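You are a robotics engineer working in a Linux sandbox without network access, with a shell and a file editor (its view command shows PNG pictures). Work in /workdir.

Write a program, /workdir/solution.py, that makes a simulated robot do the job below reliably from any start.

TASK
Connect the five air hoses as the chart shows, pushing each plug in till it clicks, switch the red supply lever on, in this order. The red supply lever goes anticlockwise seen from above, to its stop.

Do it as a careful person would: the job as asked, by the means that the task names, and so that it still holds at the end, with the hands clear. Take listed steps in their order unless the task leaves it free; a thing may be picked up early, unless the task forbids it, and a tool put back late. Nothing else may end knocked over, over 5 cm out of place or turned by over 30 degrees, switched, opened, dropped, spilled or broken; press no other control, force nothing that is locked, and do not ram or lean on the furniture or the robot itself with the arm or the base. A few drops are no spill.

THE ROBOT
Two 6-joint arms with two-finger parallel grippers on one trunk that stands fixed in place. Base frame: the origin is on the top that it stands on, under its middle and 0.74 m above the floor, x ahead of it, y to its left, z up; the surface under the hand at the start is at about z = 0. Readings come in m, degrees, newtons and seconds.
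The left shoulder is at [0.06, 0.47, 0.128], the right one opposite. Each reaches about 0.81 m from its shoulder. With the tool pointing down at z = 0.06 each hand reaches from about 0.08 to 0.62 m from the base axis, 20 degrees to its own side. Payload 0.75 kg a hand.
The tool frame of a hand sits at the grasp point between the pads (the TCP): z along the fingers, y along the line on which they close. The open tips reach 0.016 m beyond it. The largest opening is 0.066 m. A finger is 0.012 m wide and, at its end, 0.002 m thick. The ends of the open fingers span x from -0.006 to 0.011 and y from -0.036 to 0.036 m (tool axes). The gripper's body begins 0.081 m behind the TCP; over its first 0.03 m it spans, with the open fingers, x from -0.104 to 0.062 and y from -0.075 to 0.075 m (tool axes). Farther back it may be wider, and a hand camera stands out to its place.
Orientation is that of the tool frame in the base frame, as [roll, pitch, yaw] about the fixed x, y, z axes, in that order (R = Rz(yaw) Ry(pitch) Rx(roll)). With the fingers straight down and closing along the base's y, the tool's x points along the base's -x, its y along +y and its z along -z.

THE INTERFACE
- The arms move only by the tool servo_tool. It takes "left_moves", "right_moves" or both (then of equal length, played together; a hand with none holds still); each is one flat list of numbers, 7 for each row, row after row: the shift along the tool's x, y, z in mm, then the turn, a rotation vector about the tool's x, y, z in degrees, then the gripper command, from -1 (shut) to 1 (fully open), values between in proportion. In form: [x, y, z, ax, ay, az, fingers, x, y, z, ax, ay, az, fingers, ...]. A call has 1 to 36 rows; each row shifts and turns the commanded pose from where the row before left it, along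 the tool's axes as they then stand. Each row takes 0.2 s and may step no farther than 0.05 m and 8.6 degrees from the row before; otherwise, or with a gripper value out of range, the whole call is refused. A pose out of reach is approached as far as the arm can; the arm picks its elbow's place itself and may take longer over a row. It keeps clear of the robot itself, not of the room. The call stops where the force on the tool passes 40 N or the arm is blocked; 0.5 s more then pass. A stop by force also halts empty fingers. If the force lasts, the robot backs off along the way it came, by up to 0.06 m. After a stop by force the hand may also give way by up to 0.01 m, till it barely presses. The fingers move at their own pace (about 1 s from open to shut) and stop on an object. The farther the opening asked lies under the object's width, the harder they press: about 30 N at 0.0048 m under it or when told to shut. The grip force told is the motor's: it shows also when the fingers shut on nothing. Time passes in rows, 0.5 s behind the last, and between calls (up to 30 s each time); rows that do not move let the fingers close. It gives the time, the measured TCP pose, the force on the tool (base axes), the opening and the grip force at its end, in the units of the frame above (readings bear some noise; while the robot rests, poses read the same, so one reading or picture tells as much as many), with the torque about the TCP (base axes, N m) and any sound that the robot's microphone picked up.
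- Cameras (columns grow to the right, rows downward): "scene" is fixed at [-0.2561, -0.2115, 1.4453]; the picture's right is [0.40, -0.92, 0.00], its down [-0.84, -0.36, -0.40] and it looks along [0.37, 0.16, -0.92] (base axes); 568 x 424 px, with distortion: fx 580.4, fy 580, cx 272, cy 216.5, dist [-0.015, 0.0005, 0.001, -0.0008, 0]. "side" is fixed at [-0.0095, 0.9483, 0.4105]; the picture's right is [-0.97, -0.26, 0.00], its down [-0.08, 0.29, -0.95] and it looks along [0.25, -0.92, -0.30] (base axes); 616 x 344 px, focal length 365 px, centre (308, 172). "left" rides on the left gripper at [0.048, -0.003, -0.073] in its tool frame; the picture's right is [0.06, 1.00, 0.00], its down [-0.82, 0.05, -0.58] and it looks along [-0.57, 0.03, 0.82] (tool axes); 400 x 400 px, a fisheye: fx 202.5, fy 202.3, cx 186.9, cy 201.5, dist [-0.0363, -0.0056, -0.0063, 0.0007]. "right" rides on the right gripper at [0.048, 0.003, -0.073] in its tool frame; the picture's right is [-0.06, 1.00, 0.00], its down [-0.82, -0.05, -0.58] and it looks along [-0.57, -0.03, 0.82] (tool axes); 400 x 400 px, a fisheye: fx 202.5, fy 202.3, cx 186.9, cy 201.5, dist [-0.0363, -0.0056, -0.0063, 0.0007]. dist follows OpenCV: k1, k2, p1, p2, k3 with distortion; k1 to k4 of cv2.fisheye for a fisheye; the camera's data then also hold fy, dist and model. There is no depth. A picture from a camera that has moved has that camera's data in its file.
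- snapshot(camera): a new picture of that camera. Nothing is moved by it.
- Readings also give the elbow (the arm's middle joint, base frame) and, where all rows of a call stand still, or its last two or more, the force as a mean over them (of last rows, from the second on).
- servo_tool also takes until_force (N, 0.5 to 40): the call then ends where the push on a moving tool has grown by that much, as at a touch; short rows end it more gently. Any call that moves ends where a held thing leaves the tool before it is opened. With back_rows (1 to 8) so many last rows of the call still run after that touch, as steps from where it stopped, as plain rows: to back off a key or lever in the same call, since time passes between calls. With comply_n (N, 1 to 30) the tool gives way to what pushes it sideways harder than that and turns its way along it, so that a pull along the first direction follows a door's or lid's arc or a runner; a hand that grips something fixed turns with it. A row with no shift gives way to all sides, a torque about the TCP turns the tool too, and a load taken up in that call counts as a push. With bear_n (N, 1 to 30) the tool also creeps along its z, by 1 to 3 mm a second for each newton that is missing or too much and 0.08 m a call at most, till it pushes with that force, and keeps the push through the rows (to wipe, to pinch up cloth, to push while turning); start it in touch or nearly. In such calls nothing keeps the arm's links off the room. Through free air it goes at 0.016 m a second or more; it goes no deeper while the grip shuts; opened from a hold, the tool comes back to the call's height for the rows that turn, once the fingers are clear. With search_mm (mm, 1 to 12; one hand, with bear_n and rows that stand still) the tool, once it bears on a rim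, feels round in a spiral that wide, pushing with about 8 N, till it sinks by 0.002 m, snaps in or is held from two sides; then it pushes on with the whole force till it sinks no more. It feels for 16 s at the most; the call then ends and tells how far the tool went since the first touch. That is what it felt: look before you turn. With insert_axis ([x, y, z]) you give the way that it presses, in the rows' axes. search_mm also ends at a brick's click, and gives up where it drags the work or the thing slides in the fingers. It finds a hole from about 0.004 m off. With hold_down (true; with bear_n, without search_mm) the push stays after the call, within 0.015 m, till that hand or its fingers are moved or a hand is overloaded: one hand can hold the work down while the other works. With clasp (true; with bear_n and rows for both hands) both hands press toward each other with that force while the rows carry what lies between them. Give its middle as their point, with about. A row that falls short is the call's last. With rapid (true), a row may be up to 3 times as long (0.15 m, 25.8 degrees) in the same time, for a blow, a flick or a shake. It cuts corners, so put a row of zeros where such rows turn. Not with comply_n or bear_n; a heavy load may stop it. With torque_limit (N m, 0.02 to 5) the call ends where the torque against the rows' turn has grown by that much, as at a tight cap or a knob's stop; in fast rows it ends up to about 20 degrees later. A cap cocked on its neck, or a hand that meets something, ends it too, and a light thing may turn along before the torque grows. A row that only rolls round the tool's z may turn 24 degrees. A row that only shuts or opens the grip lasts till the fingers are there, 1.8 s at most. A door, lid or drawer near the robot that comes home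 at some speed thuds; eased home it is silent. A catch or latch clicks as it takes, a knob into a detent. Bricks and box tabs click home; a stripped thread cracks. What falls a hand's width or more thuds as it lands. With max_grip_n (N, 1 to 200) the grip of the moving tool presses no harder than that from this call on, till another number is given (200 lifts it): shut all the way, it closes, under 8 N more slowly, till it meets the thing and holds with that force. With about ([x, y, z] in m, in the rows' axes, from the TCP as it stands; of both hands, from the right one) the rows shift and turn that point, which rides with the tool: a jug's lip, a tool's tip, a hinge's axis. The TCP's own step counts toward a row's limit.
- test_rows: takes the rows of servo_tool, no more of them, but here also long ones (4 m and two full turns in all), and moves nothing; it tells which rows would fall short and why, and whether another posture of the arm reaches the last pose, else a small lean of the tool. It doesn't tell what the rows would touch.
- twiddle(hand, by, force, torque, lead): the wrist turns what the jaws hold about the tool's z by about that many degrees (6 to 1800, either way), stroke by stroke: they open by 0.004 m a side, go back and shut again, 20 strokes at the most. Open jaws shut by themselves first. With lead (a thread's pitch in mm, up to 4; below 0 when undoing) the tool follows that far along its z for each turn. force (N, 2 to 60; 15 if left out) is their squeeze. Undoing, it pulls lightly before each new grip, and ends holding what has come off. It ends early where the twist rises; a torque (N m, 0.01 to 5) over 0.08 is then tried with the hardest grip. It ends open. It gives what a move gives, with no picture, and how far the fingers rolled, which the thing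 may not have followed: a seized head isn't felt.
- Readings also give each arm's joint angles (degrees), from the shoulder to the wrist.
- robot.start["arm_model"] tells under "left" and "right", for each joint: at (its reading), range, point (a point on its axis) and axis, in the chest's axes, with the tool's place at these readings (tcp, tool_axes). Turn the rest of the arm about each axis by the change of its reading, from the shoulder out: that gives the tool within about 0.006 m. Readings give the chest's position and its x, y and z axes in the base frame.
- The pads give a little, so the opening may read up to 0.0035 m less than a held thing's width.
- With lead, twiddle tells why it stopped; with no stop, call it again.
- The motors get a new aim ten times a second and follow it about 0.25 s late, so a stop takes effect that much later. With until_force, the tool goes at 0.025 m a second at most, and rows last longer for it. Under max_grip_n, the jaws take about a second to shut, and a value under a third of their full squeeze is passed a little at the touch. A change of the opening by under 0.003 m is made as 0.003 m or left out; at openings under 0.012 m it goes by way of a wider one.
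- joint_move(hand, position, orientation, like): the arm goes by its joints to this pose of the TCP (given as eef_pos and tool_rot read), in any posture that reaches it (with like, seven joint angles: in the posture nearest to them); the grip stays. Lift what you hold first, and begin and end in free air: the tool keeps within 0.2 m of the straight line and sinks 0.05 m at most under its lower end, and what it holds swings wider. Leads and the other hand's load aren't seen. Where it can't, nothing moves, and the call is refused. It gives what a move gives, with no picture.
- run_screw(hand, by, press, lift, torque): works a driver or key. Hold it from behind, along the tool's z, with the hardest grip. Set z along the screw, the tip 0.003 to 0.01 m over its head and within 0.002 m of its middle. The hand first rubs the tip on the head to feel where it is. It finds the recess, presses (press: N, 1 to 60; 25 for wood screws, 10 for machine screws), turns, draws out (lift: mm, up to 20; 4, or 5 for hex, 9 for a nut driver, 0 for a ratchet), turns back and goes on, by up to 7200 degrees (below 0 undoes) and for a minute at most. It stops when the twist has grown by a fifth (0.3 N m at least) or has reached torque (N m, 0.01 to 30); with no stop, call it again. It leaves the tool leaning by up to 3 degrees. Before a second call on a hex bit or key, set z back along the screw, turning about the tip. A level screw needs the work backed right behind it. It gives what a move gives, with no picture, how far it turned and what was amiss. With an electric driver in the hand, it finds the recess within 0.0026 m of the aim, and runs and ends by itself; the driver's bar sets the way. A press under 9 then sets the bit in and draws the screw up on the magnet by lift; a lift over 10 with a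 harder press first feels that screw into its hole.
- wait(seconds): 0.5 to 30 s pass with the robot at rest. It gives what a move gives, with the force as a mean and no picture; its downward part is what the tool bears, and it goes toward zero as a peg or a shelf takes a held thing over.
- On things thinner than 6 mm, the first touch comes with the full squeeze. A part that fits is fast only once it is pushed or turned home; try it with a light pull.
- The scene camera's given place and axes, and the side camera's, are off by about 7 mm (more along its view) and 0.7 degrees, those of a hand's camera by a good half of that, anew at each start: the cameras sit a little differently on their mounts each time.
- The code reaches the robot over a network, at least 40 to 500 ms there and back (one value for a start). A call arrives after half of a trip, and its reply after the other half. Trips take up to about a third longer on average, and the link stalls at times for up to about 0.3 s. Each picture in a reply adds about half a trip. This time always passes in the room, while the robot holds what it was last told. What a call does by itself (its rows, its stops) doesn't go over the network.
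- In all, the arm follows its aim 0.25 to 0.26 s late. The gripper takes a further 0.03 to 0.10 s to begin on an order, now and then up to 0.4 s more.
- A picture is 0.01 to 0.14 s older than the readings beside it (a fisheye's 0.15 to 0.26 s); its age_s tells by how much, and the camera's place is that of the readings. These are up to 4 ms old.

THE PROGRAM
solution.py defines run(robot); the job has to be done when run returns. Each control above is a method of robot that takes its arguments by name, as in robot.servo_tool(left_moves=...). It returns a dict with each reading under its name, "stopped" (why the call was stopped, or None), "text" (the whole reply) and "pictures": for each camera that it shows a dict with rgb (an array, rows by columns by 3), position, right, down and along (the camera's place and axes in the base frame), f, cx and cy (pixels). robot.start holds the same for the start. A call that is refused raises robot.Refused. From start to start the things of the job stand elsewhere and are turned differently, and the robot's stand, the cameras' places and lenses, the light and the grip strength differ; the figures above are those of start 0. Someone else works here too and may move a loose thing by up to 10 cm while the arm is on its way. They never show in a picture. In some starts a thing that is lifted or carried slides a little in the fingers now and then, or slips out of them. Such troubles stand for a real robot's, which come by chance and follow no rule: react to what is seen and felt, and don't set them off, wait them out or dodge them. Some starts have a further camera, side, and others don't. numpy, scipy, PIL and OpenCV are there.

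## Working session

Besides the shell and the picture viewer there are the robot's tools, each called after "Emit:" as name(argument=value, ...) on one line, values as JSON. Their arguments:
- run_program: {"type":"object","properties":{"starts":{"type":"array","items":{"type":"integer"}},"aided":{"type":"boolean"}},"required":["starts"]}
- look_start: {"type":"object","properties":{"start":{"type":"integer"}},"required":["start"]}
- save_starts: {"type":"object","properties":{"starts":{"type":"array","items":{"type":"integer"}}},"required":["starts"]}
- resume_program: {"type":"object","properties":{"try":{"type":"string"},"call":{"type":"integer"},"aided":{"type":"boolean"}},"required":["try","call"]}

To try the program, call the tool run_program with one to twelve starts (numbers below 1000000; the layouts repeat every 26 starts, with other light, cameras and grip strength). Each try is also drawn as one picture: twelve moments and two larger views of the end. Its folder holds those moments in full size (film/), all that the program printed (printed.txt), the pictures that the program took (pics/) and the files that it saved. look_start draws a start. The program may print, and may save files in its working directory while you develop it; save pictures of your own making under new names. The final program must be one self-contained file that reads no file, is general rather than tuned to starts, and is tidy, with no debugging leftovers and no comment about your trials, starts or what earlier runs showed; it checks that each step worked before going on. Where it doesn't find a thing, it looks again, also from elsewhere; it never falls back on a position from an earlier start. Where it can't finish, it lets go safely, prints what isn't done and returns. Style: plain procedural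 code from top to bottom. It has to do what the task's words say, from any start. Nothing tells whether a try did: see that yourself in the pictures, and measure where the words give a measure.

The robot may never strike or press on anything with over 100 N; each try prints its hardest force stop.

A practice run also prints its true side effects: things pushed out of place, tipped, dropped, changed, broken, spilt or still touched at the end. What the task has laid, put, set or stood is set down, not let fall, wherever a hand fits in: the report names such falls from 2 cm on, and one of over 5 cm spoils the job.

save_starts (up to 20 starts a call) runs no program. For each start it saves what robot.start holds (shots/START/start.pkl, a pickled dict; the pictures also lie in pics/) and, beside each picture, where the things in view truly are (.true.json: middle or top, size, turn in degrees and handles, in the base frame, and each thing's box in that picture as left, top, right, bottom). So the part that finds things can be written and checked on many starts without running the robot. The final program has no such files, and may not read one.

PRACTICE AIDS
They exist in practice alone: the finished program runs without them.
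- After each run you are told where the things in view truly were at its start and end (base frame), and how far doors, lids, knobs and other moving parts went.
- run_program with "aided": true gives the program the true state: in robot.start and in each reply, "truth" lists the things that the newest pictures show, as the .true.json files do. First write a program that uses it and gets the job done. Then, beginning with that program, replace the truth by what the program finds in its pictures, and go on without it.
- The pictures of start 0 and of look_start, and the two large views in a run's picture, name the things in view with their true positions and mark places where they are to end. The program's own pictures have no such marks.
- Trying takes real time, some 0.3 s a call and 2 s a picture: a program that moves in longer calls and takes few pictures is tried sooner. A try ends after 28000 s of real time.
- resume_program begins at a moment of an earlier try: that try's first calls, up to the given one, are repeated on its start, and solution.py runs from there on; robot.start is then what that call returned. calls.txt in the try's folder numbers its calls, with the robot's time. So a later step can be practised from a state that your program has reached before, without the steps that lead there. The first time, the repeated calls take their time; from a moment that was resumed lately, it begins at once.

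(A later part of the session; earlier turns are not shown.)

```bash
cd /workdir; python3 summ.py 029_start211 029_start237 029_start262 029_start269 029_start278 | cut -c1-210; grep inspect runs/029_start269/dev.txt
```

```text
== 029_start211

#49 R blue .26 -.11 -84 . 10 .2 10.0 -> .08 -.27 105
k12 #111 L black .22 -.02 -123 . 10 1.2 8.2 -> .05 .21 61
k4 #133 R black .09 -.11 -70 . 10 .1 2.3 -> CB h147(10) P(18,17!)
#172 R black .07 -.07 119 . 20 .4 .4 -> M2 h186(20) P(23r,25!)
k5 #221 L yellow .19 -.05 -56 . 10 .0 10.5 -> .11 -.07 -55
k4 #243 R green .27 -.03 95 -12 10 2.4 10.3 -> .11 -.19 -71 w16.3/16.3
#264 L red .29 .12 -85 12 10 4.5 9.8 -> .05 .25 -98 w16.3/16.3
gre>yel k7 #298 L green .18 .12 56 . 10 1.9 7.5 -> S1 h312(-1) h318(-1) P(4,-0) h334(-1) P(23,15!)
k7 #372 L green .08 -.03 -127 . 10 .1 12.8 -> 'TUG' .13 .05 .03 .15 off[1.6-1.20.]0.7568512618541718 pinch1.9
k7 #405 L green .10 .10 -104 . 10 2.2 16.3 -> 'TUG' .10 .16 .05 .05 off[0.-0.0.]0.7353264063596726 pinch2.4
k7 #437 L green .12 .14 -77 . 10 .2 .2 -> P1 h451(10) P(23,16!)
k7 #505 L yellow .11 .26 80 . 10 .0 9.3 -> S2 h519(10) P(18,15!)
k7 #558 L yellow .10 .00 -106 . 10 .7 8.7 -> M14 h572(10) <b> P(23,17!)
k7 #614 R blue .07 -.24 144 . -15 1.0 8.4 -> .11 .01 80
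k7 #648 R blue .22 -.30 -58 . 10 1.1 3.0 -> M1 h662(10) <b> P(23,18!)
k6 #698 L blue .08 .11 72 . 10 .6 .6 -> P2 h712(10) P(23,16!)
k7 #767 L red .04 .24 -104 . 10 2.6 8.6 -> .11 -.11 -105
#788 L red .15 .23 80 . 10 2.7 9.8 -> .11 .25 55
#808 R red .11 -.07 -79 . . .9 3.2 -> CA h822(0) P(23,16!)
#848 R red .08 .05 127 . 20 .9 .9 -> M4 h862(20) P(23,18!).......... | lever now 93.5 | All five hoses are connected and the supply is on.
== 029_start237

#49 R blue .26 -.11 -83 . 10 .4 9.9 -> .08 -.23 101
blu>bla #69 L red .29 .12 -84 12 10 6.1 14.4 -> .05 .25 -98 w16.5/16.5
blu>bla k4 #93 L green .20 .29 115 . 10 .2 10.9 -> S1 h107(10) P(23,16!)
blu>bla k4 #151 L green .27 -.02 -41 . 10 .4 6.2 -> P1 h165(10) P(18,16!)
blu>bla k4 #194 L black .22 -.03 -121 . 10 1.2 11.9 -> .14 -.03 49
blu>bla k7 #230 R yellow .19 -.05 -59 . 10 .1 7.6 -> .05 -.15 -63
blu>bla k6 #263 R yellow .05 -.15 -66 . 10 .2 9.4 -> M14 h277(10) P(18,17!)
blu>bla k7 #318 L yellow .09 .2 78 . 10 .2 8.2 -> S2 h332(10) P(18,15!)
blu>bla k4 #361 L red .05 .24 -99 . 10 2.6 10.7 -> .14 .05 -71
blu>bla k4 #383 R red .14 .05 -74 . . .7 4.7 -> CA h397(0) P(23,16!)
blu>bla red>bla #423 R red .1 .05 109 . . .4 .4 -> M4 h437(-0) P(23,16!)
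blu>bla k5 #471 L black .14 -.02 -125 . 10 .7 11.9 -> .11 .13 90
blu>bla k4 #491 R blue .10 -.16 -48 . 10 1.0 14.8 -> 'TUG' .14 -.22 -.15 -.  off[1.71.-0.]0.8015860319137573 pinch2.5
#509 R black .11 -.21 -89 . . .6 .6 -> CB h523(-4) P(4,1) h539(-6) P(4,1) h555(-6) P(4,0) h571(-6) P(4,0) h587(-6) P(23r,17!)
#614 R black .10 -.05 120 . 20 .9 .9 -> M2 h628(20) P(18,18!)
#653 R blue .22 -.37 149 . 10 .2 20.6 -> .2 -.31 -66 <short>
k5 #679 R blue -.08 -.14 160 . 10 .0 8.6 -> .14 .05 99 <short>
k5 #696 R blue -.08 -.14 -18 . 10 1.8 12.5 -> .2 .01 90
bla>blu #716 L blue .19 .00 82 . 10 .1 15.1 -> P2 h730(11) P(18,15!)
#755 R blue .15 -.17 -95 . . 1.7 1.7 -> M1 h769(0) <b> P(23,16!).......... | lever now 93.5 | All five hoses are connected and the supply is on.
== 029_start262

k6 #61 R red .20 .05 -86 . . 1.3 8.9 -> .08 -.23 -74
k6 #92 L green .34 .47 72 . 10 .6 3.1 -> S1 h106(10) P(23,17!)
#132 L green .28 .08 -17 . 10 2.1 2.1 -> P1 h147(10) P(18,17!)
#172 L red .15 .09 63 . 10 .6 9.7 -> .14 .29 48
k7 #206 L blue .27 .01 77 . 10 1.5 1.6 -> P2 h220(10) P(23r,18!)
#261 L blue .12 -.11 -104 . 20 1.5 1.5 -> M1 h275(20) <b> P(23,16!)
#303 R black .26 -.10 89 . 10 .0 2.8 -> .14 -.15 113
#323 R black .14 -.14 113 . 10 .0 .9 -> M2 h337(10) P(23,17!)
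#363 R black .19 -.34 -86 . 20 .9 .9 -> CB h377(20) P(23,17!)
#407 L red .14 .29 53 . 10 .4 3.7 -> M4 h421(10) <b> P(23,16!)
k7 #463 R red .13 -.12 -68 . 10 .3 .3 -> CA h477(10) P(18,16!)
k6 #510 L yellow .07 -.01 -88 -12 10 1.0 12.0 -> 'TUG' .07 .06 .02 .15 off[0.0.0.]0.8291216492652893 pinch0.0 pinch0.0
k7 #548 L yellow .07 -.01 -71 . 10 .5 13.9 -> 'TUG' .06 .10 .02 .15 off[0.0.0.]0.8386570334434509 pinch2.3
k12 #607 R yellow .10 .13 92 . 20 .5 8.0 -> .2 -.27 -70
#627 L yellow .09 .06 95 12 . 2.1 8.7 -> S2 w16.1/16.1 h642(0) P(23,18!)
#668 L yellow .08 .06 -119 . 20 3.9 3.9 -> M14 h682(20) P(4,1) h698(20) P(4,0) h714(20) P(23,15!).......... | lever now 92.5 | All five hoses are connected and the supply is on.
== 029_start269

#49 R black .21 -.40 -95 -12 10 1.8 1.8 -> CB w16.4/16.4 h63(10) P(23,17!)
yel>red #89 R black .25 -.02 50 . 10 .6 .6 -> M2 h103(10) P(23,17!)
#129 L red .14 .30 93 . 20 .8 4.4 -> M4 h143(20) P(4,0) h159(19) P(4,-0) h175(14) P(4,1) h205(5) h211(5) <b> <b> P(23r,16!)
k12 #278 R red .15 -.19 -75 . 10 1.7 1.7 -> CA h292(10) P(23,17!)
k12 #358 L green .32 .12 -86 . 10 1.7 5.8 -> P1 h372(10) P(18,16!)
k12 #442 L green .28 .46 59 . 10 1.1 4.8 -> S1 h456(10) P(18,17!)
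k12 #526 L yellow .16 -94 . 10 .1 11.8 -> .14 -.07 -94
k12 #585 L yellow .16 .27 88 . 10 .0 8.0 -> S2 h599(5) P(23r,23!)
k12 #664 L yellow .14 .06 -113 . 10 .5 8.5 -> M14 h678(10) P(23,15!)
k12 #744 R blue .15 -.33 -80 -12 20 2.1 14.9 -> .26 -.39 -95 w16.8/16.4
#766 L blue .09 -.09 -48 . 10 .0 5.3 -> .2 .01 99
k5 #794 R blue .24 -.33 -81 . 10 1.0 6.0 -> M1 h808(10) <b> P(23,16!)
#834 L blue .22 .14 28 . 10 1.5 1.5 -> P2 h848(10) P(23,16!).......... | lever now 92.5 | All five hoses are connected and the supply is on.
== 029_start278

red>yel k7 #67 R blue .21 -.19 107 . 10 .2 5.9 -> .08 -.15 122
red>yel #87 R black .25 -.02 94 . 10 .0 .0 -> M2 h101(10) P(23,16!)
red>yel #127 R black .29 -.36 -48 . 10 .0 .0 -> CB h141(10) P(23,18!)
red>yel #167 L red .20 .28 99 . 10 .0 6.5 -> .05 .25 71
#187 L green .31 -.01 -89 . 10 .6 .6 -> P1 h201(10) P(4,0) h217(10) P(23,15!)
#243 L green .3 .33 20 . 10 1.3 1.3 -> S1 h257(10) P(23,15!)
#283 R yellow .20 -.07 -93 . 10 .3 6.5 -> .14 -.19 -89
k12 #341 R blue .07 -.15 123 . 10 .1 6.7 -> .23 .01 96
bla>blu k12 #401 L yellow .14 .16 90 . 10 .0 8.0 -> S2 h415(10) P(23,15!)
bla>blu k7 #456 L yellow .11 .02 -134 . 20 4.0 12.0 -> M14 w17.1/15.0 h470(12) <b> P(23,16!)
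#496 L blue .23 .00 94 . 10 .0 7.6 -> P2 h510(10) P(23,15!)
#536 R blue .15 -.14 -89 . 10 .2 .2 -> M1 h550(10) <b> P(23,15!)
#576 R red .18 -.05 -43 . 10 .0 1.2 -> CA h590(10) P(23,18!)
#616 R red .08 .01 128 12 10 1.8 1.8 -> M4 w16.5/16.5 h630(10) P(23,15!).......... | lever now 92.5 | All five hoses are connected and the supply is on.
   inspect 0 0.4 score 0.41 filled 1.00 side 1.1
   inspect 1 0.2 score 0.37 filled 1.00 side 0.1
   inspect 2 -0.1 score 0.38 filled 1.00 side 0.5
   inspect 3 0.1 score 0.37 filled 1.00 side -0.5
   inspect 4 -0.3 score 0.43 filled 1.00 side 0.9
   inspect 5 0.5 score 0.37 filled 1.00 side 0.2
   inspect 6 0.7 score 0.40 filled 1.00 side 0.3
   inspect 7 -0.0 score 0.43 filled 1.00 side -0.7
   inspect 8 -0.1 score 0.42 filled 1.00 side 0.1
   inspect 9 -0.8 score 0.47 filled 1.00 side 0.3
```

```bash
cd /workdir && python3 story.py 029_start237 10 19; grep -E "look|STOPPED|closer|^[0-9]+ " runs/029_start237/dev.txt | tail -32 | cut -c1-200
```

```text
  look 3 bla(0.14,-0.02,52) blu(0.08,-0.23,113) red(0.10,0.06,107) bla(0.11,-0.35,-95) blu(0.32,-0.46,-26) {('black', 'blue'), ('black', 'red')}
  closer red [0.097 0.058] cost 0.5 -> (array([0.1  , 0.059]), 109) 
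843 right red [0.1   0.059] [109.   0.   0.] 0.038 grasp 0.4 cost 0.4 -> MAIN 4 
  look 5 bla(0.14,-0.02,53) blu(0.08,-0.23,114) bla(0.11,-0.35,-93) blu(0.32,-0.46,142) {('black', 'blue')}
  closer black [ 0.14  -0.023] cost 11.6 -> (array([ 0.142, -0.025]), 55) 
929 left black [ 0.142 -0.025] [-125.    0.   10.] 0.038 grasp 0.7 cost 11.9 -> (array([0.11, 0.13]), 90) 
  look 4 bla(0.11,0.13,89) blu(0.10,-0.16,129) bla(0.12,-0.21,-86) blu(0.31,-0.45,-44) {('black', 'blue')}
968 right blue [ 0.102 -0.163] [-48.   0.  10.] 0.038 grasp 1.0 cost 14.8 -> ('TUG', array([ 0.146, -0.226]), array([-0.15, -0.  ])) 
  look 3 bla(0.11,-0.22,-85) blu(0.23,-0.38,-29) bla(0.11,0.13,91) blu(-0.04,-0.17,133) 
  closer black [ 0.115 -0.218] cost 0.4 -> (array([ 0.114, -0.215]), -89) 
1017 right black [ 0.114 -0.215] [-89.   0.   0.] 0.038 grasp 0.6 cost 0.6 -> CYLINDER B 
  look 3 bla(0.10,-0.06,111) blu(0.22,-0.38,-31) blu(-0.04,-0.16,132) 
  closer black [ 0.1   -0.055] cost 0.9 -> (array([ 0.101, -0.053]), 110) 
1162 right black [ 0.101 -0.053] [120.   0.  20.] 0.038 grasp 0.9 cost 0.9 -> MAIN 2 
  look 3 blu(0.22,-0.38,-31) blu(-0.04,-0.16,134) 
  closer blue [ 0.225 -0.38 ] cost 20.6 -> (array([ 0.226, -0.379]), -31) 
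1226 right blue [ 0.226 -0.379] [149.   0.  10.] 0.038 grasp 0.2 cost 20.6 -> (array([ 0.2 , -0.31]), -66) 
  look 5 blu(0.20,-0.31,-60) blu(-0.09,-0.15,162) 
   STOPPED right 1284.6 short row 28 (row 28: the arm would meet the robot's body; short by 0.006 m and 6.0 degrees)
  closer blue [-0.089 -0.149] cost 9.0 -> (array([-0.087, -0.146]), 160) 
1285 right blue [-0.087 -0.146] [160.   0.  10.] 0.038 grasp 0.0 cost 8.6 -> (array([0.14, 0.05]), 99) 
   STOPPED right 1287.9 short row 3 (row 3: the arm would meet the robot's body; short by 0.013 m and 5.0 degrees)
  look 5 blu(0.20,-0.31,-59) blu(-0.09,-0.15,162) 
  closer blue [-0.089 -0.149] cost 12.9 -> (array([-0.086, -0.146]), 162) 
1323 right blue [-0.086 -0.146] [-18.   0.  10.] 0.038 grasp 1.8 cost 12.5 -> (array([0.2 , 0.01]), 90) 
  look 3 blu(0.24,-0.33,-64) blu(0.20,0.01,82) {('blue', 'black')}
  closer blue [0.196 0.012] cost 15.5 -> (array([0.198, 0.008]), 82) 
1366 left blue [0.198 0.008] [82.  0. 10.] 0.038 grasp 0.1 cost 15.1 -> SUPPLY P2 
  look 3 blu(0.15,-0.18,-89) 
  closer blue [ 0.154 -0.176] cost 1.2 -> (array([ 0.155, -0.173]), -95) 
1424 right blue [ 0.155 -0.173] [-95.   0.   0.] 0.038 grasp 1.7 cost 1.7 -> MAIN 1 
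   STOPPED right 1463.6 stopped in row 4 (right hand): the arm was blocked; the commanded pose is now the measured one
```

View /workdir/v/a.png

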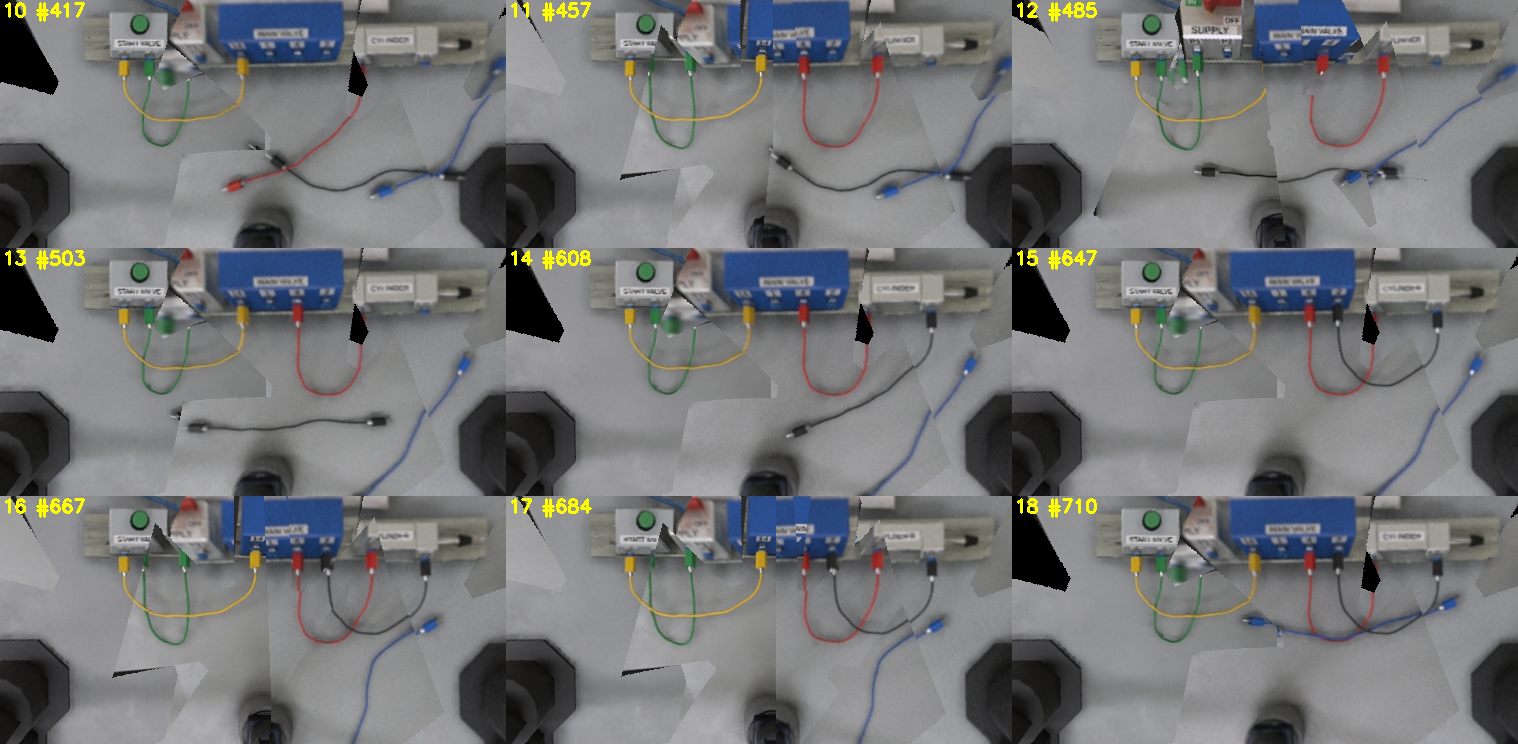

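```bash
cd /workdir && wc -l src/*.py && cat src/10_head.py && cat src/20_vision.py
```

```text
   359 src/10_head.py
   436 src/20_vision.py
   158 src/30_calib.py
   485 src/40_plan.py
   551 src/50_act.py
    63 src/60_lever.py
    43 src/70_main.py
  2095 total
"""Connect five air hoses as the chart shows, then switch the supply lever on.

Each hand first calibrates its joints and its camera on the ports, the plugs and its own
fingertips. Then, plug by plug: look, pick the plug from above, bring its stem onto the port's
axis by the hand camera, and push straight until it clicks. The lever comes last.
Lengths are in metres and angles in degrees; poses are true ones in the base frame.
"""
from itertools import permutations, product
from types import SimpleNamespace as Record

import cv2
import numpy as np
from scipy.ndimage import map_coordinates
from scipy.optimize import least_squares, minimize
from scipy.spatial.transform import Rotation

HANDS = ('left', 'right')
SIDE = {'left': 1, 'right': -1}

# Hue and saturation of the coloured hoses against the grey bench.
TINTS = {'green': (135, 0.53), 'blue': (218, 0.68), 'yellow': (45, 0.75), 'red': (1, 0.69)}
COLOURS = ('green', 'blue', 'yellow', 'red', 'black')

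# The rail, measured from the point under the lever's pivot: x away from the robot, y to its left.
PORT_NAMES = ('START 2', 'START 1', 'SUPPLY P1', 'SUPPLY P2', 'MAIN 14', 'MAIN 1', 'MAIN 4', 'MAIN 2',
              'CYLINDER A', 'CYLINDER B')
PORT_X, PORT_Z = -0.052, 0.045
PORT_Y = (0.1400, 0.0950, 0.0255, -0.0240, -0.0945, -0.1405, -0.1865, -0.2325, -0.3060, -0.4205)
PORT_DEPTH = 0.0156
MAIN_VALVE = ((-0.042, -0.256, 0.016), (0.018, -0.072, 0.074))
RAIL_BOXES = (((-0.047, -0.545, 0.0), (0.030, 0.230, 0.015)),
              ((-0.042, -0.490, 0.0), (0.020, 0.165, 0.075)),
              ((-0.052, -0.431, 0.035), (-0.040, 0.150, 0.055)),
              ((-0.010, -0.046, 0.070), (0.010, 0.010, 0.099)),
              ((-0.020, 0.103, 0.070), (0.010, 0.133, 0.085)))
LEVER_Z, LEVER_LENGTH = 0.091, 0.044
CHART_FOOT_X, CHART_SLOPE = 0.075, 58

# A plug, along its axis from the middle of its hexagonal body.
BODY_HALF, BODY_RADIUS, LYING_Z = 0.0125, 0.009, 0.008
STEM_TIP, STEM_RADIUS, COLLAR_END, COLLAR_RADIUS = 0.0281, 0.0029, -0.0205, 0.0043
HOSE_LENGTH, HANGING_LENGTH, BEND_RADIUS = 0.31, 0.18, 0.03
LINE_LENGTH, LINKS, EXTRA_MOVE = 0.35, 10, 5.0

# The room, and the heights at which the hands move.
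WALL_Y, LANE_X = -0.572, PORT_X - 0.20
TIP_GAP, CARRY_Z, HOVER_Z, OVER_LOOPS_Z, CRUISE_Z = 0.002, 0.058, 0.075, 0.078, 0.15
LOOKOUT_PITCH = -18
BENCH_CORNER, LITTER_STEP = np.array([-0.1, -0.7]), 0.003
UP = np.array([0.0, 0.0, 1.0])

# The hand, in the tool frame.
FULL_OPENING, FINGER_TIP_Z = 0.066, 0.016
FINGER_CORNERS = np.array([[0.009, -0.033, 0.016], [0.009, 0.033, 0.016]])
FINGER_ENDS = np.array([[x, y, FINGER_TIP_Z] for x in (-0.004, 0.009) for y in (-0.0102, 0.0102)])
GRIP_X, UNSURE_ANGLES = 0.002, ((-1.5, -3.5), (1.5, 2.0))
JOINTS = [0, 1, 3, 4, 5, 6]
JOINT_STIFFNESS = np.array([70.0, 300.0, 330.0, 78.0, 130.0, 10.0])
UPPER_ARM, FOREARM, ELBOW_OFFSET, WRIST_TO_TCP = 0.306, 0.3, 11.2, 0.2
MAX_STRETCH, MAX_WRIST_TURN, MAX_WRIST_BEND = 0.578, 169, 121
HAND_CORE = np.array([[0, -0.04, -0.085], [0, 0.04, -0.085], [0.01, 0, -0.116], [0, 0, -0.017]])
BASE_CLEARANCE, STEADY_TORQUE = 0.152, 9.2


class Unfinished(Exception):
    """The job cannot be carried on."""


# ---------------------------------------------------------------- geometry

def unit(v):
    return v / np.linalg.norm(v, axis=-1, keepdims=True)


def wrapped(angle):
    return (angle + 180) % 360 - 180


def heading(yaw):
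    return np.array([np.cos(np.radians(yaw)), np.sin(np.radians(yaw)), 0.0])


def bearing(v):
    return np.degrees(np.arctan2(v[1], v[0]))


def turn(vector):
    """Rotation matrix of a rotation vector given in radians."""
    return cv2.Rodrigues(np.asarray(vector, float))[0]


def turn_vector(matrix):
    return Rotation.from_matrix(matrix).as_rotvec()


def attitude(yaw, lean=0.0, pitch=0.0):
    """Axes whose x has this heading, rolled about x by lean and raised by pitch."""
    yaw, lean, pitch = np.radians([yaw, lean, pitch])
    return turn([0, 0, yaw]) @ turn([lean, 0, 0]) @ turn([0, -pitch, 0])


def tool_axes(angles):
    """The tool pointing down, its camera looking along the heading."""
    return attitude(*angles) * [-1, 1, -1]


def tool_angles(axes, near):
    """The angles of a tool with these axes, the heading within half a turn of that of near."""
    yaw, lean, pitch = Rotation.from_matrix(axes * [-1, 1, -1]).as_euler('ZXY', degrees=True)
    return np.array([near[0] + wrapped(yaw - near[0]), lean, -pitch])


def from_rail(rail, points):
    return np.asarray(points) @ attitude(rail[2]).T + [rail[0], rail[1], 0]


def to_rail(rail, points):
    return (np.asarray(points) - [rail[0], rail[1], 0]) @ attitude(rail[2])


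def port_place(rail, port):
    return from_rail(rail, [PORT_X, PORT_Y[port], PORT_Z])


def corners(box):
    return np.array([[box[i][0], box[j][1], box[k][2]] for i in (0, 1) for j in (0, 1) for k in (0, 1)])


def ring(x, radius, count=12, phase=0.0):
    """Points of a circle round the x axis."""
    a = np.radians(phase) + np.arange(count) * 2 * np.pi / count
    return np.c_[np.full(count, x), radius * np.cos(a), radius * np.sin(a)]


# ---------------------------------------------------------------- cameras

def camera_axes(cam):
    return np.array([cam['right'], cam['down'], cam['along']])


def project(cam, points):
    local = (np.asarray(points, float) - cam['position']) @ camera_axes(cam).T
    x, y, z = local[..., 0], local[..., 1], local[..., 2]
    k, r = cam.get('dist', np.zeros(5)), np.hypot(x, y) + 1e-12
    if cam.get('model') == 'fisheye':
        t = np.arctan2(r, z)
        s = t * np.polyval([k[3], k[2], k[1], k[0], 1], t * t) / r
    else:
        t = r / np.maximum(z, 1e-3)
        s = t * np.polyval([k[4], k[1], k[0], 1], t * t) / r
    return np.stack([cam['f'] * x * s + cam['cx'], cam.get('fy', cam['f']) * y * s + cam['cy']], -1)


def pixels_per_metre(cam, point):
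    return cam['f'] / np.linalg.norm(point - cam['position'])


def sample(cam, image, points):
    """The image's values where a grid of points is seen."""
    uv = project(cam, points).astype(np.float32)
    return cv2.remap(image, uv[..., 0], uv[..., 1], cv2.INTER_LINEAR)


def outline(cam, points):
    """Convex outline of these points in the picture."""
    uv = project(cam, points)
    return uv[cv2.convexHull(uv.astype(np.float32), returnPoints=False)[:, 0]]


def outside(polygon, pixels):
    """How far the pixels lie outside a convex outline; negative inside."""
    along = unit(np.roll(polygon, -1, 0) - polygon + 1e-9)
    normals = np.c_[along[:, 1], -along[:, 0]]
    return (pixels @ normals.T - (polygon * normals).sum(1)).max(-1)


# ---------------------------------------------------------------- the arms

def forward(arm, q):
    """Place, axes and Jacobian of the tool at these joint angles (radians)."""
    axes, shift, joint_points, joint_axes = np.eye(3), np.zeros(3), [], []
    for axis, point, change in zip(arm.joint_axes, arm.joint_points, q - arm.model_q):
        joint_points.append(axes @ point + shift)
        joint_axes.append(axes @ axis)
        step = turn(axis * change)
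        shift = axes @ (point - step @ point) + shift
        axes = axes @ step
    place = axes @ arm.model_place + shift
    jacobian = np.hstack([np.cross(joint_axes, place - np.array(joint_points)), joint_axes]).T
    return place, axes @ arm.model_axes, jacobian


def inverse(arm, place, axes, q):
    for _ in range(12):
        at, now, jacobian = forward(arm, q)
        error = np.r_[place - at, turn_vector(axes @ now.T)]
        if np.abs(error).max() < 2e-5:
            break
        step = np.linalg.solve(jacobian.T @ jacobian + 1e-5 * np.eye(6), jacobian.T @ error)
        q = q + step / max(1.0, np.abs(step).max() / 0.5)
    return q


def elbow_rise(wrist):
    """How far the line from the shoulder to the elbow tilts from upright toward the wrist, in radians."""
    stretch = np.linalg.norm(wrist)
    folded = (UPPER_ARM ** 2 + stretch ** 2 - FOREARM ** 2) / (2 * UPPER_ARM * stretch)
    return np.arccos(wrist[2] / stretch) - np.arccos(min(folded, 1.0))


def cramped(arm, place, axes):
    """Whether the hand would come too near the arm's base, or the folded arm lean back against the wall."""
    wrist = place - WRIST_TO_TCP * axes[:, 2] - arm.shoulder
    outward, core = heading(bearing(wrist)), place + HAND_CORE @ axes.T - arm.shoulder
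    upper_arm = (UPPER_ARM * np.sin(elbow_rise(wrist) - np.radians(ELBOW_OFFSET)) - 0.02) * outward[1]
    return (min(np.hypot(*wrist[:2]) + 0.015, np.hypot(core[:, 0], core[:, 1]).min()) < BASE_CLEARANCE
            or arm.shoulder[1] + upper_arm - 0.025 * abs(outward[0]) < WALL_Y)


def reach_left(arm, place, angles):
    """How much farther the arm could stretch at this pose; below zero where it cannot get there."""
    axes = tool_axes(angles)
    wrist = place - WRIST_TO_TCP * axes[:, 2] - arm.shoulder
    azimuth, rise = bearing(wrist), elbow_rise(wrist)
    forearm = unit(wrist - UPPER_ARM * (np.sin(rise) * heading(azimuth) + np.cos(rise) * UP)) @ axes
    roll = angles[0] - azimuth + wrapped(bearing(forearm * [-1, -1, 1]) - angles[0] + azimuth)
    if (abs(roll) > MAX_WRIST_TURN or np.degrees(np.arccos(forearm[2])) > MAX_WRIST_BEND or abs(azimuth) > 140
            or cramped(arm, place, axes)):
        return -1.0
    return MAX_STRETCH - np.linalg.norm(wrist)


def within_reach(arm, place, angles):
    """The place, shifted toward the shoulder or away from it as far as the arm needs."""
    axes = tool_axes(angles)
    wrist = place - WRIST_TO_TCP * axes[:, 2] - arm.shoulder
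    outward = heading(bearing(wrist))
    place = place + min(np.sqrt((MAX_STRETCH - 0.005) ** 2 - wrist[2] ** 2) - np.hypot(*wrist[:2]), 0) * outward
    shifted = (place + shift * outward for shift in np.arange(0, 0.25, 0.005))
    return next((at for at in shifted if not cramped(arm, at, axes)), place)


def read_pose(reply, hand):
    axes = Rotation.from_euler('xyz', reply[hand + '_tool_rot'], degrees=True).as_matrix()
    return np.array(reply[hand + '_eef_pos']), axes


def take_readings(job, reply):
    job.reply = reply
    for arm in job.arms.values():
        rough = np.radians(reply[arm.hand + '_joint angles'])[JOINTS]
        arm.q = inverse(arm, *read_pose(reply, arm.hand), rough)
        arm.force = np.array(reply[arm.hand + '_ft_force'])  #dev
        arm.width = reply[arm.hand + '_gripper_width']


def make_arm(start, hand):
    """errors: joint offsets, then the camera's shift and turn on its mount."""
    model, chest, cam = start['arm_model'][hand], np.array(start['chest position']), start['pictures'][hand]
    place, axes = read_pose(start, hand)
    model_axes = Rotation.from_matrix(np.array(model['tool_axes']).T).as_matrix()
    mount_axes = Rotation.from_matrix(camera_axes(cam) @ axes).as_matrix()
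    return Record(hand=hand, side=SIDE[hand], model_q=np.radians(model['at'])[JOINTS],
                  joint_axes=unit(np.array(model['axis'])[JOINTS]),
                  joint_points=np.array(model['point'])[JOINTS] + chest,
                  shoulder=np.array(model['point'][1]) + chest,
                  model_place=np.array(model['tcp']) + chest, model_axes=model_axes,
                  mount_place=axes.T @ (cam['position'] - place), mount_axes=mount_axes,
                  errors=np.zeros(12), command=(place, axes), place=place, angles=np.zeros(3),
                  opening=FULL_OPENING, fingers=None, corner_pixels=None, adrift=False, doubts=0)


def tool_pose(arm):
    """Where the tool truly is, by the last readings."""
    return forward(arm, arm.q + arm.errors[:6])[:2]


def placed_camera(arm, cam, place, axes, errors):
    """The hand's camera as it truly stands on a tool with this pose."""
    right, down, along = turn(errors[9:]) @ arm.mount_axes @ axes.T
    position = place + axes @ (arm.mount_place + errors[6:9] @ arm.mount_axes)
    return dict(cam, position=position, right=right, down=down, along=along, tool=(place, axes))


def true_camera(arm, cam, errors=None):
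    errors = arm.errors if errors is None else errors
    return placed_camera(arm, cam, *forward(arm, cam['q'] + errors[:6])[:2], errors)


def snapshot(job, arm):
    cam = dict(job.robot.snapshot(camera=arm.hand)['pictures'][arm.hand], hand=arm.hand)
    axes = Rotation.from_matrix(camera_axes(cam).T @ arm.mount_axes).as_matrix()
    cam['q'] = inverse(arm, cam['position'] - axes @ arm.mount_place, axes, arm.q)
    cam['image'] = balanced(cam['rgb'])
    cam['soft'] = cv2.GaussianBlur(np.sqrt(cam['image']), (0, 0), 0.8)
    return true_camera(arm, cam)


def play(job, arm, poses, **options):
    """Run the hand through these commanded poses, one row each. Tells whether it got through."""
    grip = float(np.clip(2 * arm.opening / FULL_OPENING - 1, -1, 1))
    for first in range(0, len(poses), 36):
        rows = []
        for place, axes in poses[first:first + 36]:
            rows += [*(arm.command[1].T @ (place - arm.command[0]) * 1000),
                     *np.degrees(turn_vector(arm.command[1].T @ axes)), grip]
            arm.command = (place, axes)
        rows = [round(float(value), 4) for value in rows]
        take_readings(job, job.robot.servo_tool(**{arm.hand + '_moves': rows}, **options))
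        job.heard += str(job.reply.get('heard', ''))
        job.popped |= 'pop' in str(job.reply.get('heard', ''))
        if job.reply['stopped'] or 'out of reach' in job.reply['text']:
            print('   STOPPED', arm.hand, job.reply['time'], (job.reply['stopped'] or 'short ' + job.reply['text'].split('can: ')[1])[:100])  #dev
            arm.command, arm.adrift = read_pose(job.reply, arm.hand), True
            arm.place, arm.angles = tool_pose(arm)[0], tool_angles(tool_pose(arm)[1], arm.angles)
            return False
    return True


def steps_between(start, end, step, degrees=8.0):
    """Commanded poses from one (excluded) to another, none farther than a row may go."""
    vector = turn_vector(end[1] @ start[1].T)
    count = int(np.ceil(max(np.linalg.norm(end[0] - start[0]) / step,
                            np.degrees(np.linalg.norm(vector)) / degrees, 1e-6)))
    return [(start[0] + (end[0] - start[0]) * t, turn(vector * t) @ start[1])
            for t in np.arange(1, count + 1) / count]


def move(job, arm, *legs, rest=0, **options):
    """Take the tool along legs of (place, angles, metres a row), then keep still for rest rows."""
    poses, q = [arm.command], arm.q + arm.errors[:6]
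    for place, angles, step in legs:
        place, angles = np.array(place, float), np.array(angles, float)
        count = int(np.ceil(max(np.linalg.norm(place - arm.place) / step,
                                np.linalg.norm(angles - arm.angles) / 7.5, 1e-6)))
        for t in np.arange(1, count + 1) / count:
            at, axes = arm.place + (place - arm.place) * t, tool_axes(arm.angles + (angles - arm.angles) * t)
< truncated lines 347-548 >
....where(edge < on_body, clear_of_collar, (edge < on_collar) | clear_of_body)
    if 'free' in cam:
        shown &= sample(cam, cam['free'], place + points[None] @ axes.T)[0] > 0.5
    along = unit(project(cam, place + (points + 0.001 * ways) @ axes.T) - pixels)
    return points[shown], along[shown, ::-1] * [1, -1], (edge[shown] == np.unique(edge[shown])[:, None]) * 1.0


def edge_score(image, pixels, normals, members, reach):
    """How well edges of the picture run through these pixels, for each set of them."""
    first, second = (cv2.remap(image, (pixels + side * reach * normals).astype(np.float32), None, cv2.INTER_LINEAR)
                     for side in (-1, 1))
    counts = members.sum(1)
    contrast = np.linalg.norm(members @ (first - second), axis=-1) / counts
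    return np.sqrt(contrast + 0.02) @ np.sqrt(counts) / np.sqrt(counts).sum()


def fit_plug(cam, pose_of, trials, shifts, steps, penalty):
    """Fit a plug's edges to a picture: (score, numbers). The first three numbers are the plug's place.

    Every trial is tried at all shifts; the best few are then refined by multiples of steps.
    """
    def edges_at(numbers):
        points, normals, members = plug_edges(cam, *pose_of(numbers))

        def score(trial, moved, reach):
            place, axes = pose_of(trial)
            pixels = project(cam, place + points @ axes.T + moved[:, None])
            return edge_score(cam['soft'], pixels, normals, members, reach) - penalty(trial)

        return score if len(points) > 20 else lambda trial, moved, reach: np.zeros(len(moved))

    starts, fits = [], []
    for trial in trials:
        scores = edges_at(trial)(trial, shifts, 1.5)
        starts.append((scores.max(), np.r_[trial[:3] + shifts[scores.argmax()], trial[3:]]))
    for _, start in sorted(starts, key=lambda pair: -pair[0])[:3]:
        score, count = edges_at(start), len(steps)
        simplex = np.vstack([np.zeros(count), np.eye(count)])
        options = dict(initial_simplex=simplex, xatol=0.1, fatol=2e-4, maxfev=70 * count)
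        result = minimize(lambda by: -score(start + by @ steps, np.zeros((1, 3)), 1.0)[0], simplex[0],
                          method='Nelder-Mead', options=options)
        fits.append((-result.fun, start + result.x @ steps))
    return max(fits, key=lambda pair: pair[0])


def arcs(lengths, bends):
    """Points on arcs that leave the origin along x: a row for each bend (radians a metre)."""
    half = np.outer(bends, lengths) / 2
    return (lengths * np.sinc(half / np.pi))[..., None] * np.stack([np.cos(half), np.sin(half), 0 * half], -1)


def hose_evidence(cam, seen, place, yaw):
    """How clearly a hose leaves a lying plug backward, straight or bent."""
    local = arcs(np.arange(0.005, 0.035, 0.002), np.arange(-30.0, 30.1, 2.5)) - [COLLAR_END, 0, 0.002]
    return max(sample(cam, seen, place + (local + [0, side, 0]) @ attitude(yaw + 180).T).mean(1).max()
               for side in (-0.002, 0, 0.002))


def trace_hose(cam, plug):
    """Follow the hose back from a plug, also under others: records of length, place, heading and what covers it."""
    bends, sides = 20 * np.sinh(np.linspace(-2.4, 2.4, 39)), np.arange(-0.002, 0.0021, 0.001)
    lengths = np.arange(0.002, 0.031, 0.002)
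    ahead = arcs(lengths, bends) + np.outer(sides, [0, 1, 0])[:, None, None]
    counted = np.abs(np.outer(bends, lengths)) < 1.6
    straying = np.abs(bends) / 600 + (bends / 220) ** 2 + np.abs(sides)[:, None] * 20
    place, yaw, trace = plug.place + COLLAR_END * heading(plug.yaw), plug.yaw + 180, []
    own = cam['maps'][plug.colour]
    seen = np.maximum(own, 0.45 * cam['things'])
    for length in np.arange(0.01, HOSE_LENGTH - 0.015, 0.01):
        hanging = (plug.place[2] - LYING_Z) * np.cos(min(length / HANGING_LENGTH, 1) * np.pi / 2) ** 2
        points = np.r_[place[:2], 0.005 + hanging] + ahead @ attitude(yaw).T
        cover = np.array([sample(cam, seen, layer).mean(1, where=counted) for layer in points])
        side, bend = np.unravel_index((cover - straying).argmax(), cover.shape)
        if cover[side, bend] < 0.3 or sample(cam, own, points[side, bend, None]).mean() < 0.06:
            break
        stretch = points[side, bend, None, :5]
        place, yaw = stretch[0, -1], yaw + np.degrees(bends[bend] * 0.01)
        under = [colour for colour in COLOURS
                 if (sample(cam, cam['maps'][colour], stretch) - sample(cam, own, stretch)).max() > 0.45]
        trace.append(Record(colour=plug.colour, length=length, place=place, yaw=yaw + 180, cam=cam, under=under))
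    return trace


def note_colours(job, cam):
    """Add to a hand camera's picture, taken with open fingers, where the open bench shows each colour."""
    cam['free'] = free_view(job, cam)
    maps = colour_maps(cam['image'], 0.024 * cam['f'] / cam['position'][2])
    cam['maps'] = {colour: seen * cam['free'] for colour, seen in maps.items()}
    cam['things'] = np.minimum(sum(cam['maps'].values()), 1)


def hose_offset(job, cam, point):
    """How far a hose lies to the side of where this point of it was taken to be; None where it is not seen."""
    note_colours(job, cam)
    offsets = np.outer(np.arange(-0.025, 0.0251, 0.001), heading(point.yaw + 90))
    stretch = point.place + np.outer(np.arange(-0.006, 0.0061, 0.001), heading(point.yaw))
    seen = sample(cam, cam['maps'][point.colour], stretch + offsets[:, None])
    cover = np.convolve(seen.mean(1), np.ones(5) / 5, 'same')
    best = (cover - 8 * np.linalg.norm(offsets, axis=1)).argmax()
    hose_offset.note = cover[best]  #dev
    return offsets[best] if cover[best] > 0.25 else None


def find_plugs(job, cam, colours=COLOURS):
    """The plugs that lie on the bench in a hand camera's picture, taken with open fingers."""
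    note_colours(job, cam)
    step, height = 0.0015, cam['position'][2]
    span = (-min(1.4 * height, 0.5), min(1.4 * height, 0.5))
    grid = plane_grid([*cam['position'][:2], LYING_Z], [1, 0, 0], [0, 1, 0], span, span, step)
    on_bench = (to_rail(job.rail, grid)[..., 0] < 0.04) & (np.abs(grid[..., 1]) < 0.62) & (grid[..., 0] > -0.085)
    disc = cv2.getStructuringElement(cv2.MORPH_ELLIPSE, (11, 11)).astype(np.float32)
    plugs, every = [], sample(cam, cam['things'], grid)
    for colour in colours:
        seen = cam['maps'][colour]
        plan = (sample(cam, seen, grid) * on_bench).astype(np.float32)
        plan = np.maximum(plan, np.minimum(cv2.dilate(plan, disc[2:-2, 2:-2]), 0.5 * every))
        for spot in peaks(cv2.filter2D(plan, -1, disc / disc.sum()), 0.55, 0.02 / step):
            plug = examine_plug(cam, seen, colour, grid[spot])
            if plug and all(np.linalg.norm(plug.place - other.place) > 0.012 for other in plugs):
                plug.clutter, plug.hose = clutter_round(cam, plug), trace_hose(cam, plug)
                plug.overhung = stem_overhung(cam, plug)
                plugs.append(plug)
    return plugs


def darker_than_bench(cam, place, yaw):
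    """How many times lighter it is just outside a plug's outline than in it, nearly all round. Shadows fade instead."""
    body = np.vstack([ring(x, BODY_RADIUS, 6) for x in (-BODY_HALF, BODY_HALF)])
    border = outline(cam, place + body @ attitude(yaw).T)
    reach = max(1.5, 0.0015 * pixels_per_metre(cam, place))
    pixels = np.round(border.mean(0)).astype(int) + np.mgrid[-40:41, -40:41].reshape(2, -1).T
    pixels = pixels[((pixels >= 0) & (pixels < cam['free'].shape[::-1])).all(1)]
    gap, value = outside(border, pixels), cam['image'][pixels[:, 1], pixels[:, 0]].max(1)
    halo = (gap > reach) & (gap < 2 * reach)
    return np.percentile(value[halo], 25) / (np.percentile(value[gap < 0], 40) + 0.01)


def examine_plug(cam, seen, colour, spot):
    """The plug at a blob of its colour, or None where the blob is something else."""
    box = plane_grid(np.zeros(3), [1, 0, 0], [0, 1, 0], (-0.011, 0.0115), (-0.007, 0.0075), 0.002)
    yaws = sorted(range(0, 360, 10), key=lambda yaw: -sample(cam, seen, spot + box @ attitude(yaw).T).mean()
                  - 0.3 * hose_evidence(cam, seen, spot, yaw))
    shifts = plane_grid(np.zeros(3), [1, 0, 0], [0, 1, 0], (-0.0078, 0.008), (-0.0078, 0.008), 0.0013).reshape(-1, 3)
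    score, numbers = fit_plug(cam, lambda n: (n[:3], attitude(n[3])), [np.r_[spot, yaw] for yaw in yaws[:10]],
                              shifts, np.diag([0.0007, 0.0007, 0, 4.0])[[0, 1, 3]], lambda n: 0)
    place, yaw = numbers[:3], numbers[3]
    behind, before = hose_evidence(cam, seen, place, yaw), hose_evidence(cam, seen, place, yaw + 180)
    body = place + box @ attitude(yaw).T
    visible, filled = sample(cam, cam['free'], place + 1.3 * (body - place)).mean(), sample(cam, seen, body).mean()
    covered = sample(cam, cam['things'], body).mean() - filled
    if score < 0.33 or visible < 0.6 or filled < 0.25 or filled + 0.5 * covered < 0.5:
        return None
    if colour == 'black' and (filled < 0.7 or darker_than_bench(cam, place, yaw) < 1.28):
        return None
    doubt = max(0.3 - abs(behind - before), 0) * 2.5 + max(0.85 - visible, 0) * 2 + max(0.6 - filled, 0) * 2
    return Record(colour=colour, place=place, yaw=wrapped(yaw + (180 if before > behind + 0.2 else 0)), doubt=doubt,
                  dark=2, score=score, filled=filled, behind=behind, before=before,  #dev
                  pixel=project(cam, place), sharpness=pixels_per_metre(cam, place) * filled * visible ** 2,
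                  plain=visible > 0.95 and filled > 0.8 and behind > before + 0.3, close=None, hidden=False)


NEAR_PLUG = plane_grid(np.zeros(3), [1, 0, 0], [0, 1, 0], (-0.03, 0.0305), (-0.04, 0.0405), 0.001)


def clutter_round(cam, plug):
    """What lies on NEAR_PLUG besides the plug itself: hoses count 1, other plugs 5."""
    x, y = NEAR_PLUG[..., 0], NEAR_PLUG[..., 1]
    grid = plug.place + NEAR_PLUG @ attitude(plug.yaw).T
    own = (np.abs(y) < BODY_RADIUS + 0.003) & (x < BODY_HALF + 0.004) | (np.abs(y) < 0.005)
    foreign = sample(cam, cam['things'] - cam['maps'][plug.colour], grid)
    clutter = np.where(own, foreign, sample(cam, cam['things'], grid - [0, 0, 0.004]))
    solid = cv2.morphologyEx((clutter > 0.5).astype(np.uint8), cv2.MORPH_OPEN, np.ones((8, 8)))
    return clutter + 4 * solid


def stem_overhung(cam, plug):
    """Whether another hose lies or hangs where the rising stem could scoop it up."""
    ahead = plane_grid(plug.place, heading(plug.yaw), heading(plug.yaw + 90), (0.0, 0.055), (-0.003, 0.0035), 0.001)
    return sample(cam, cam['things'] - cam['maps'][plug.colour], ahead).mean(1).max() > 0.5


def finger_points(opening, side):
    """Points on one finger's hull, in the tool frame."""
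    return np.array([[0.0025 + front * min(0.0065 + 0.31 * up, 0.024),
                      side * (opening / 2 + outer * min(0.002 + 0.36 * up, 0.017)), FINGER_TIP_Z - up]
                     for up in (0, 0.008, 0.016, 0.026, 0.038, 0.05, 0.075) for front in (-1, 1) for outer in (0, 1)])


def held_axes(numbers):
    """A held plug's axes in the tool frame. Its numbers: place, yaw, the tool's pitch that levels it, roll."""
    return (attitude(numbers[3], 0, -numbers[4]).T * [-1, 1, -1]).T @ attitude(0, numbers[5])


def see_held_plug(arm, cam, held):
    """Bring the plug's pose in the fingers up to date. Tells whether it is there, stem first.

    The picture shows the stem's tip well, but the plug's angles only roughly: small changes of these are ignored.
    A camera whose fits have often been poor is a blurry one, and less is asked of it.
    """
    on_tool, last = placed_camera(arm, cam, np.zeros(3), np.eye(3), arm.errors), held.numbers
    sight = unit(last[:3] - on_tool['position'])
    ways = np.eye(6)
    ways[0, :3], ways[2, :3] = np.cross([0, 1, 0], sight), sight
    shifts = np.array(list(product(np.arange(-12, 12.1, 0.8), (-1, -0.5, 0, 0.5, 1), (-3, 0, 3)))) @ ways[:3, :3] / 1000
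    trials = [np.r_[last[0], 0, last[2], 0, last[4] + change, roll] for change in range(-18, 19, 6)
              for roll in ((0, -12, 12) if arm.width > 0.0157 else (30, -18, 18))]

    def surprise(n):
        return (((n[4] - last[4]) / 10) ** 2 + ((n[2] - last[2]) / 0.004) ** 2) / 100

    score, numbers = fit_plug(on_tool, lambda n: (n[:3], held_axes(n)), trials, shifts,
                              np.diag([0.0005, 0.0003, 0.0015, 1.0, 3.0, 5.0]) @ ways, surprise)
    place, axes = numbers[:3], held_axes(np.r_[numbers[:5], 0])
    body = plane_grid(np.zeros(3), [1, 0, 0], [0, 1, 0], (-0.002, 0.008), (-0.004, 0.0045), 0.002)
    hose = plane_grid(np.zeros(3), [0, 1, 0], [1, 0, 0], (-0.002, 0.0025), (-0.0275, -0.024), 0.001)
    on_body, on_hose = (has_colour(sample(on_tool, cam['image'], place + grid @ axes.T), held.colour, glint).mean()
                        for grid, glint in ((body, 0.95), (hose, 0.5)))
    held.note = 'score %.2f body %.2f hose %.2f' % (score, on_body, on_hose)  #dev
    if score < 0.365 - 0.012 * min(arm.doubts, 3) or on_body < 0.3 or on_hose < 0.2 and not held.stem_first:
        arm.doubts += 1
        return False
    held.stem_first = True
    tip = numbers[:3] + STEM_TIP * axes[:, 0]
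    numbers[3:5] -= np.clip(numbers[3:5] - [0, last[4]], *UNSURE_ANGLES)
    held.numbers = np.r_[tip - STEM_TIP * held_axes(numbers)[:, 0], numbers[3:]]
    return True


def standing_out(job, cam, port):
    """How far the plug in this port stands out beyond its seat, or None where no such plug is there."""
    colour, axes = job.seated[port].colour, attitude(job.rail[2])
    seat = port_place(job.rail, port) + (PORT_DEPTH - STEM_TIP) * axes[:, 0]
    shifts = plane_grid(np.zeros(3), axes[:, 0], axes[:, 1], (-0.013, 0.0031), (-0.004, 0.0041), 0.0008).reshape(-1, 3)
    steps = np.diag([0.0005, 0.0005, 0, 2.0, 6.0])[[0, 1, 3, 4]]
    score, numbers = fit_plug(cam, lambda n: (n[:3], attitude(n[3], n[4])),
                              [np.r_[seat, job.rail[2], roll] for roll in range(0, 60, 12)], shifts, steps, lambda n: 0)
    body = plane_grid(np.zeros(3), [1, 0, 0], [0, 1, 0], (-0.007, 0.0075), (-0.004, 0.0045), 0.002)
    filled = has_colour(sample(cam, cam['image'], numbers[:3] + body @ axes.T), colour, 0.7).mean()
    standing_out.note = 'score %.2f filled %.2f side %.1f' % (score, filled, 1000 * (numbers[:3] - seat) @ axes[:, 1])  #dev
    return (seat - numbers[:3]) @ axes[:, 0] if score > 0.3 and filled > 0.4 else None


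def has_colour(pixels, colour, glint):
    """Which pixels have this colour. Black may glint up to that share of the bench's lightness."""
    hue, saturation, value = cv2.split(cv2.cvtColor(pixels, cv2.COLOR_RGB2HSV))
    if colour == 'black':
        return (value < glint) & (saturation * value < 0.13)
    return (np.abs(wrapped(hue - TINTS[colour][0])) < 24) & (saturation > 0.2)


def tip_in_tool(held):
    return held.numbers[:3] + STEM_TIP * held_axes(held.numbers)[:, 0]


def stem_tip(held):
    place, axes = tool_pose(held.arm)
    return place + axes @ tip_in_tool(held)
```

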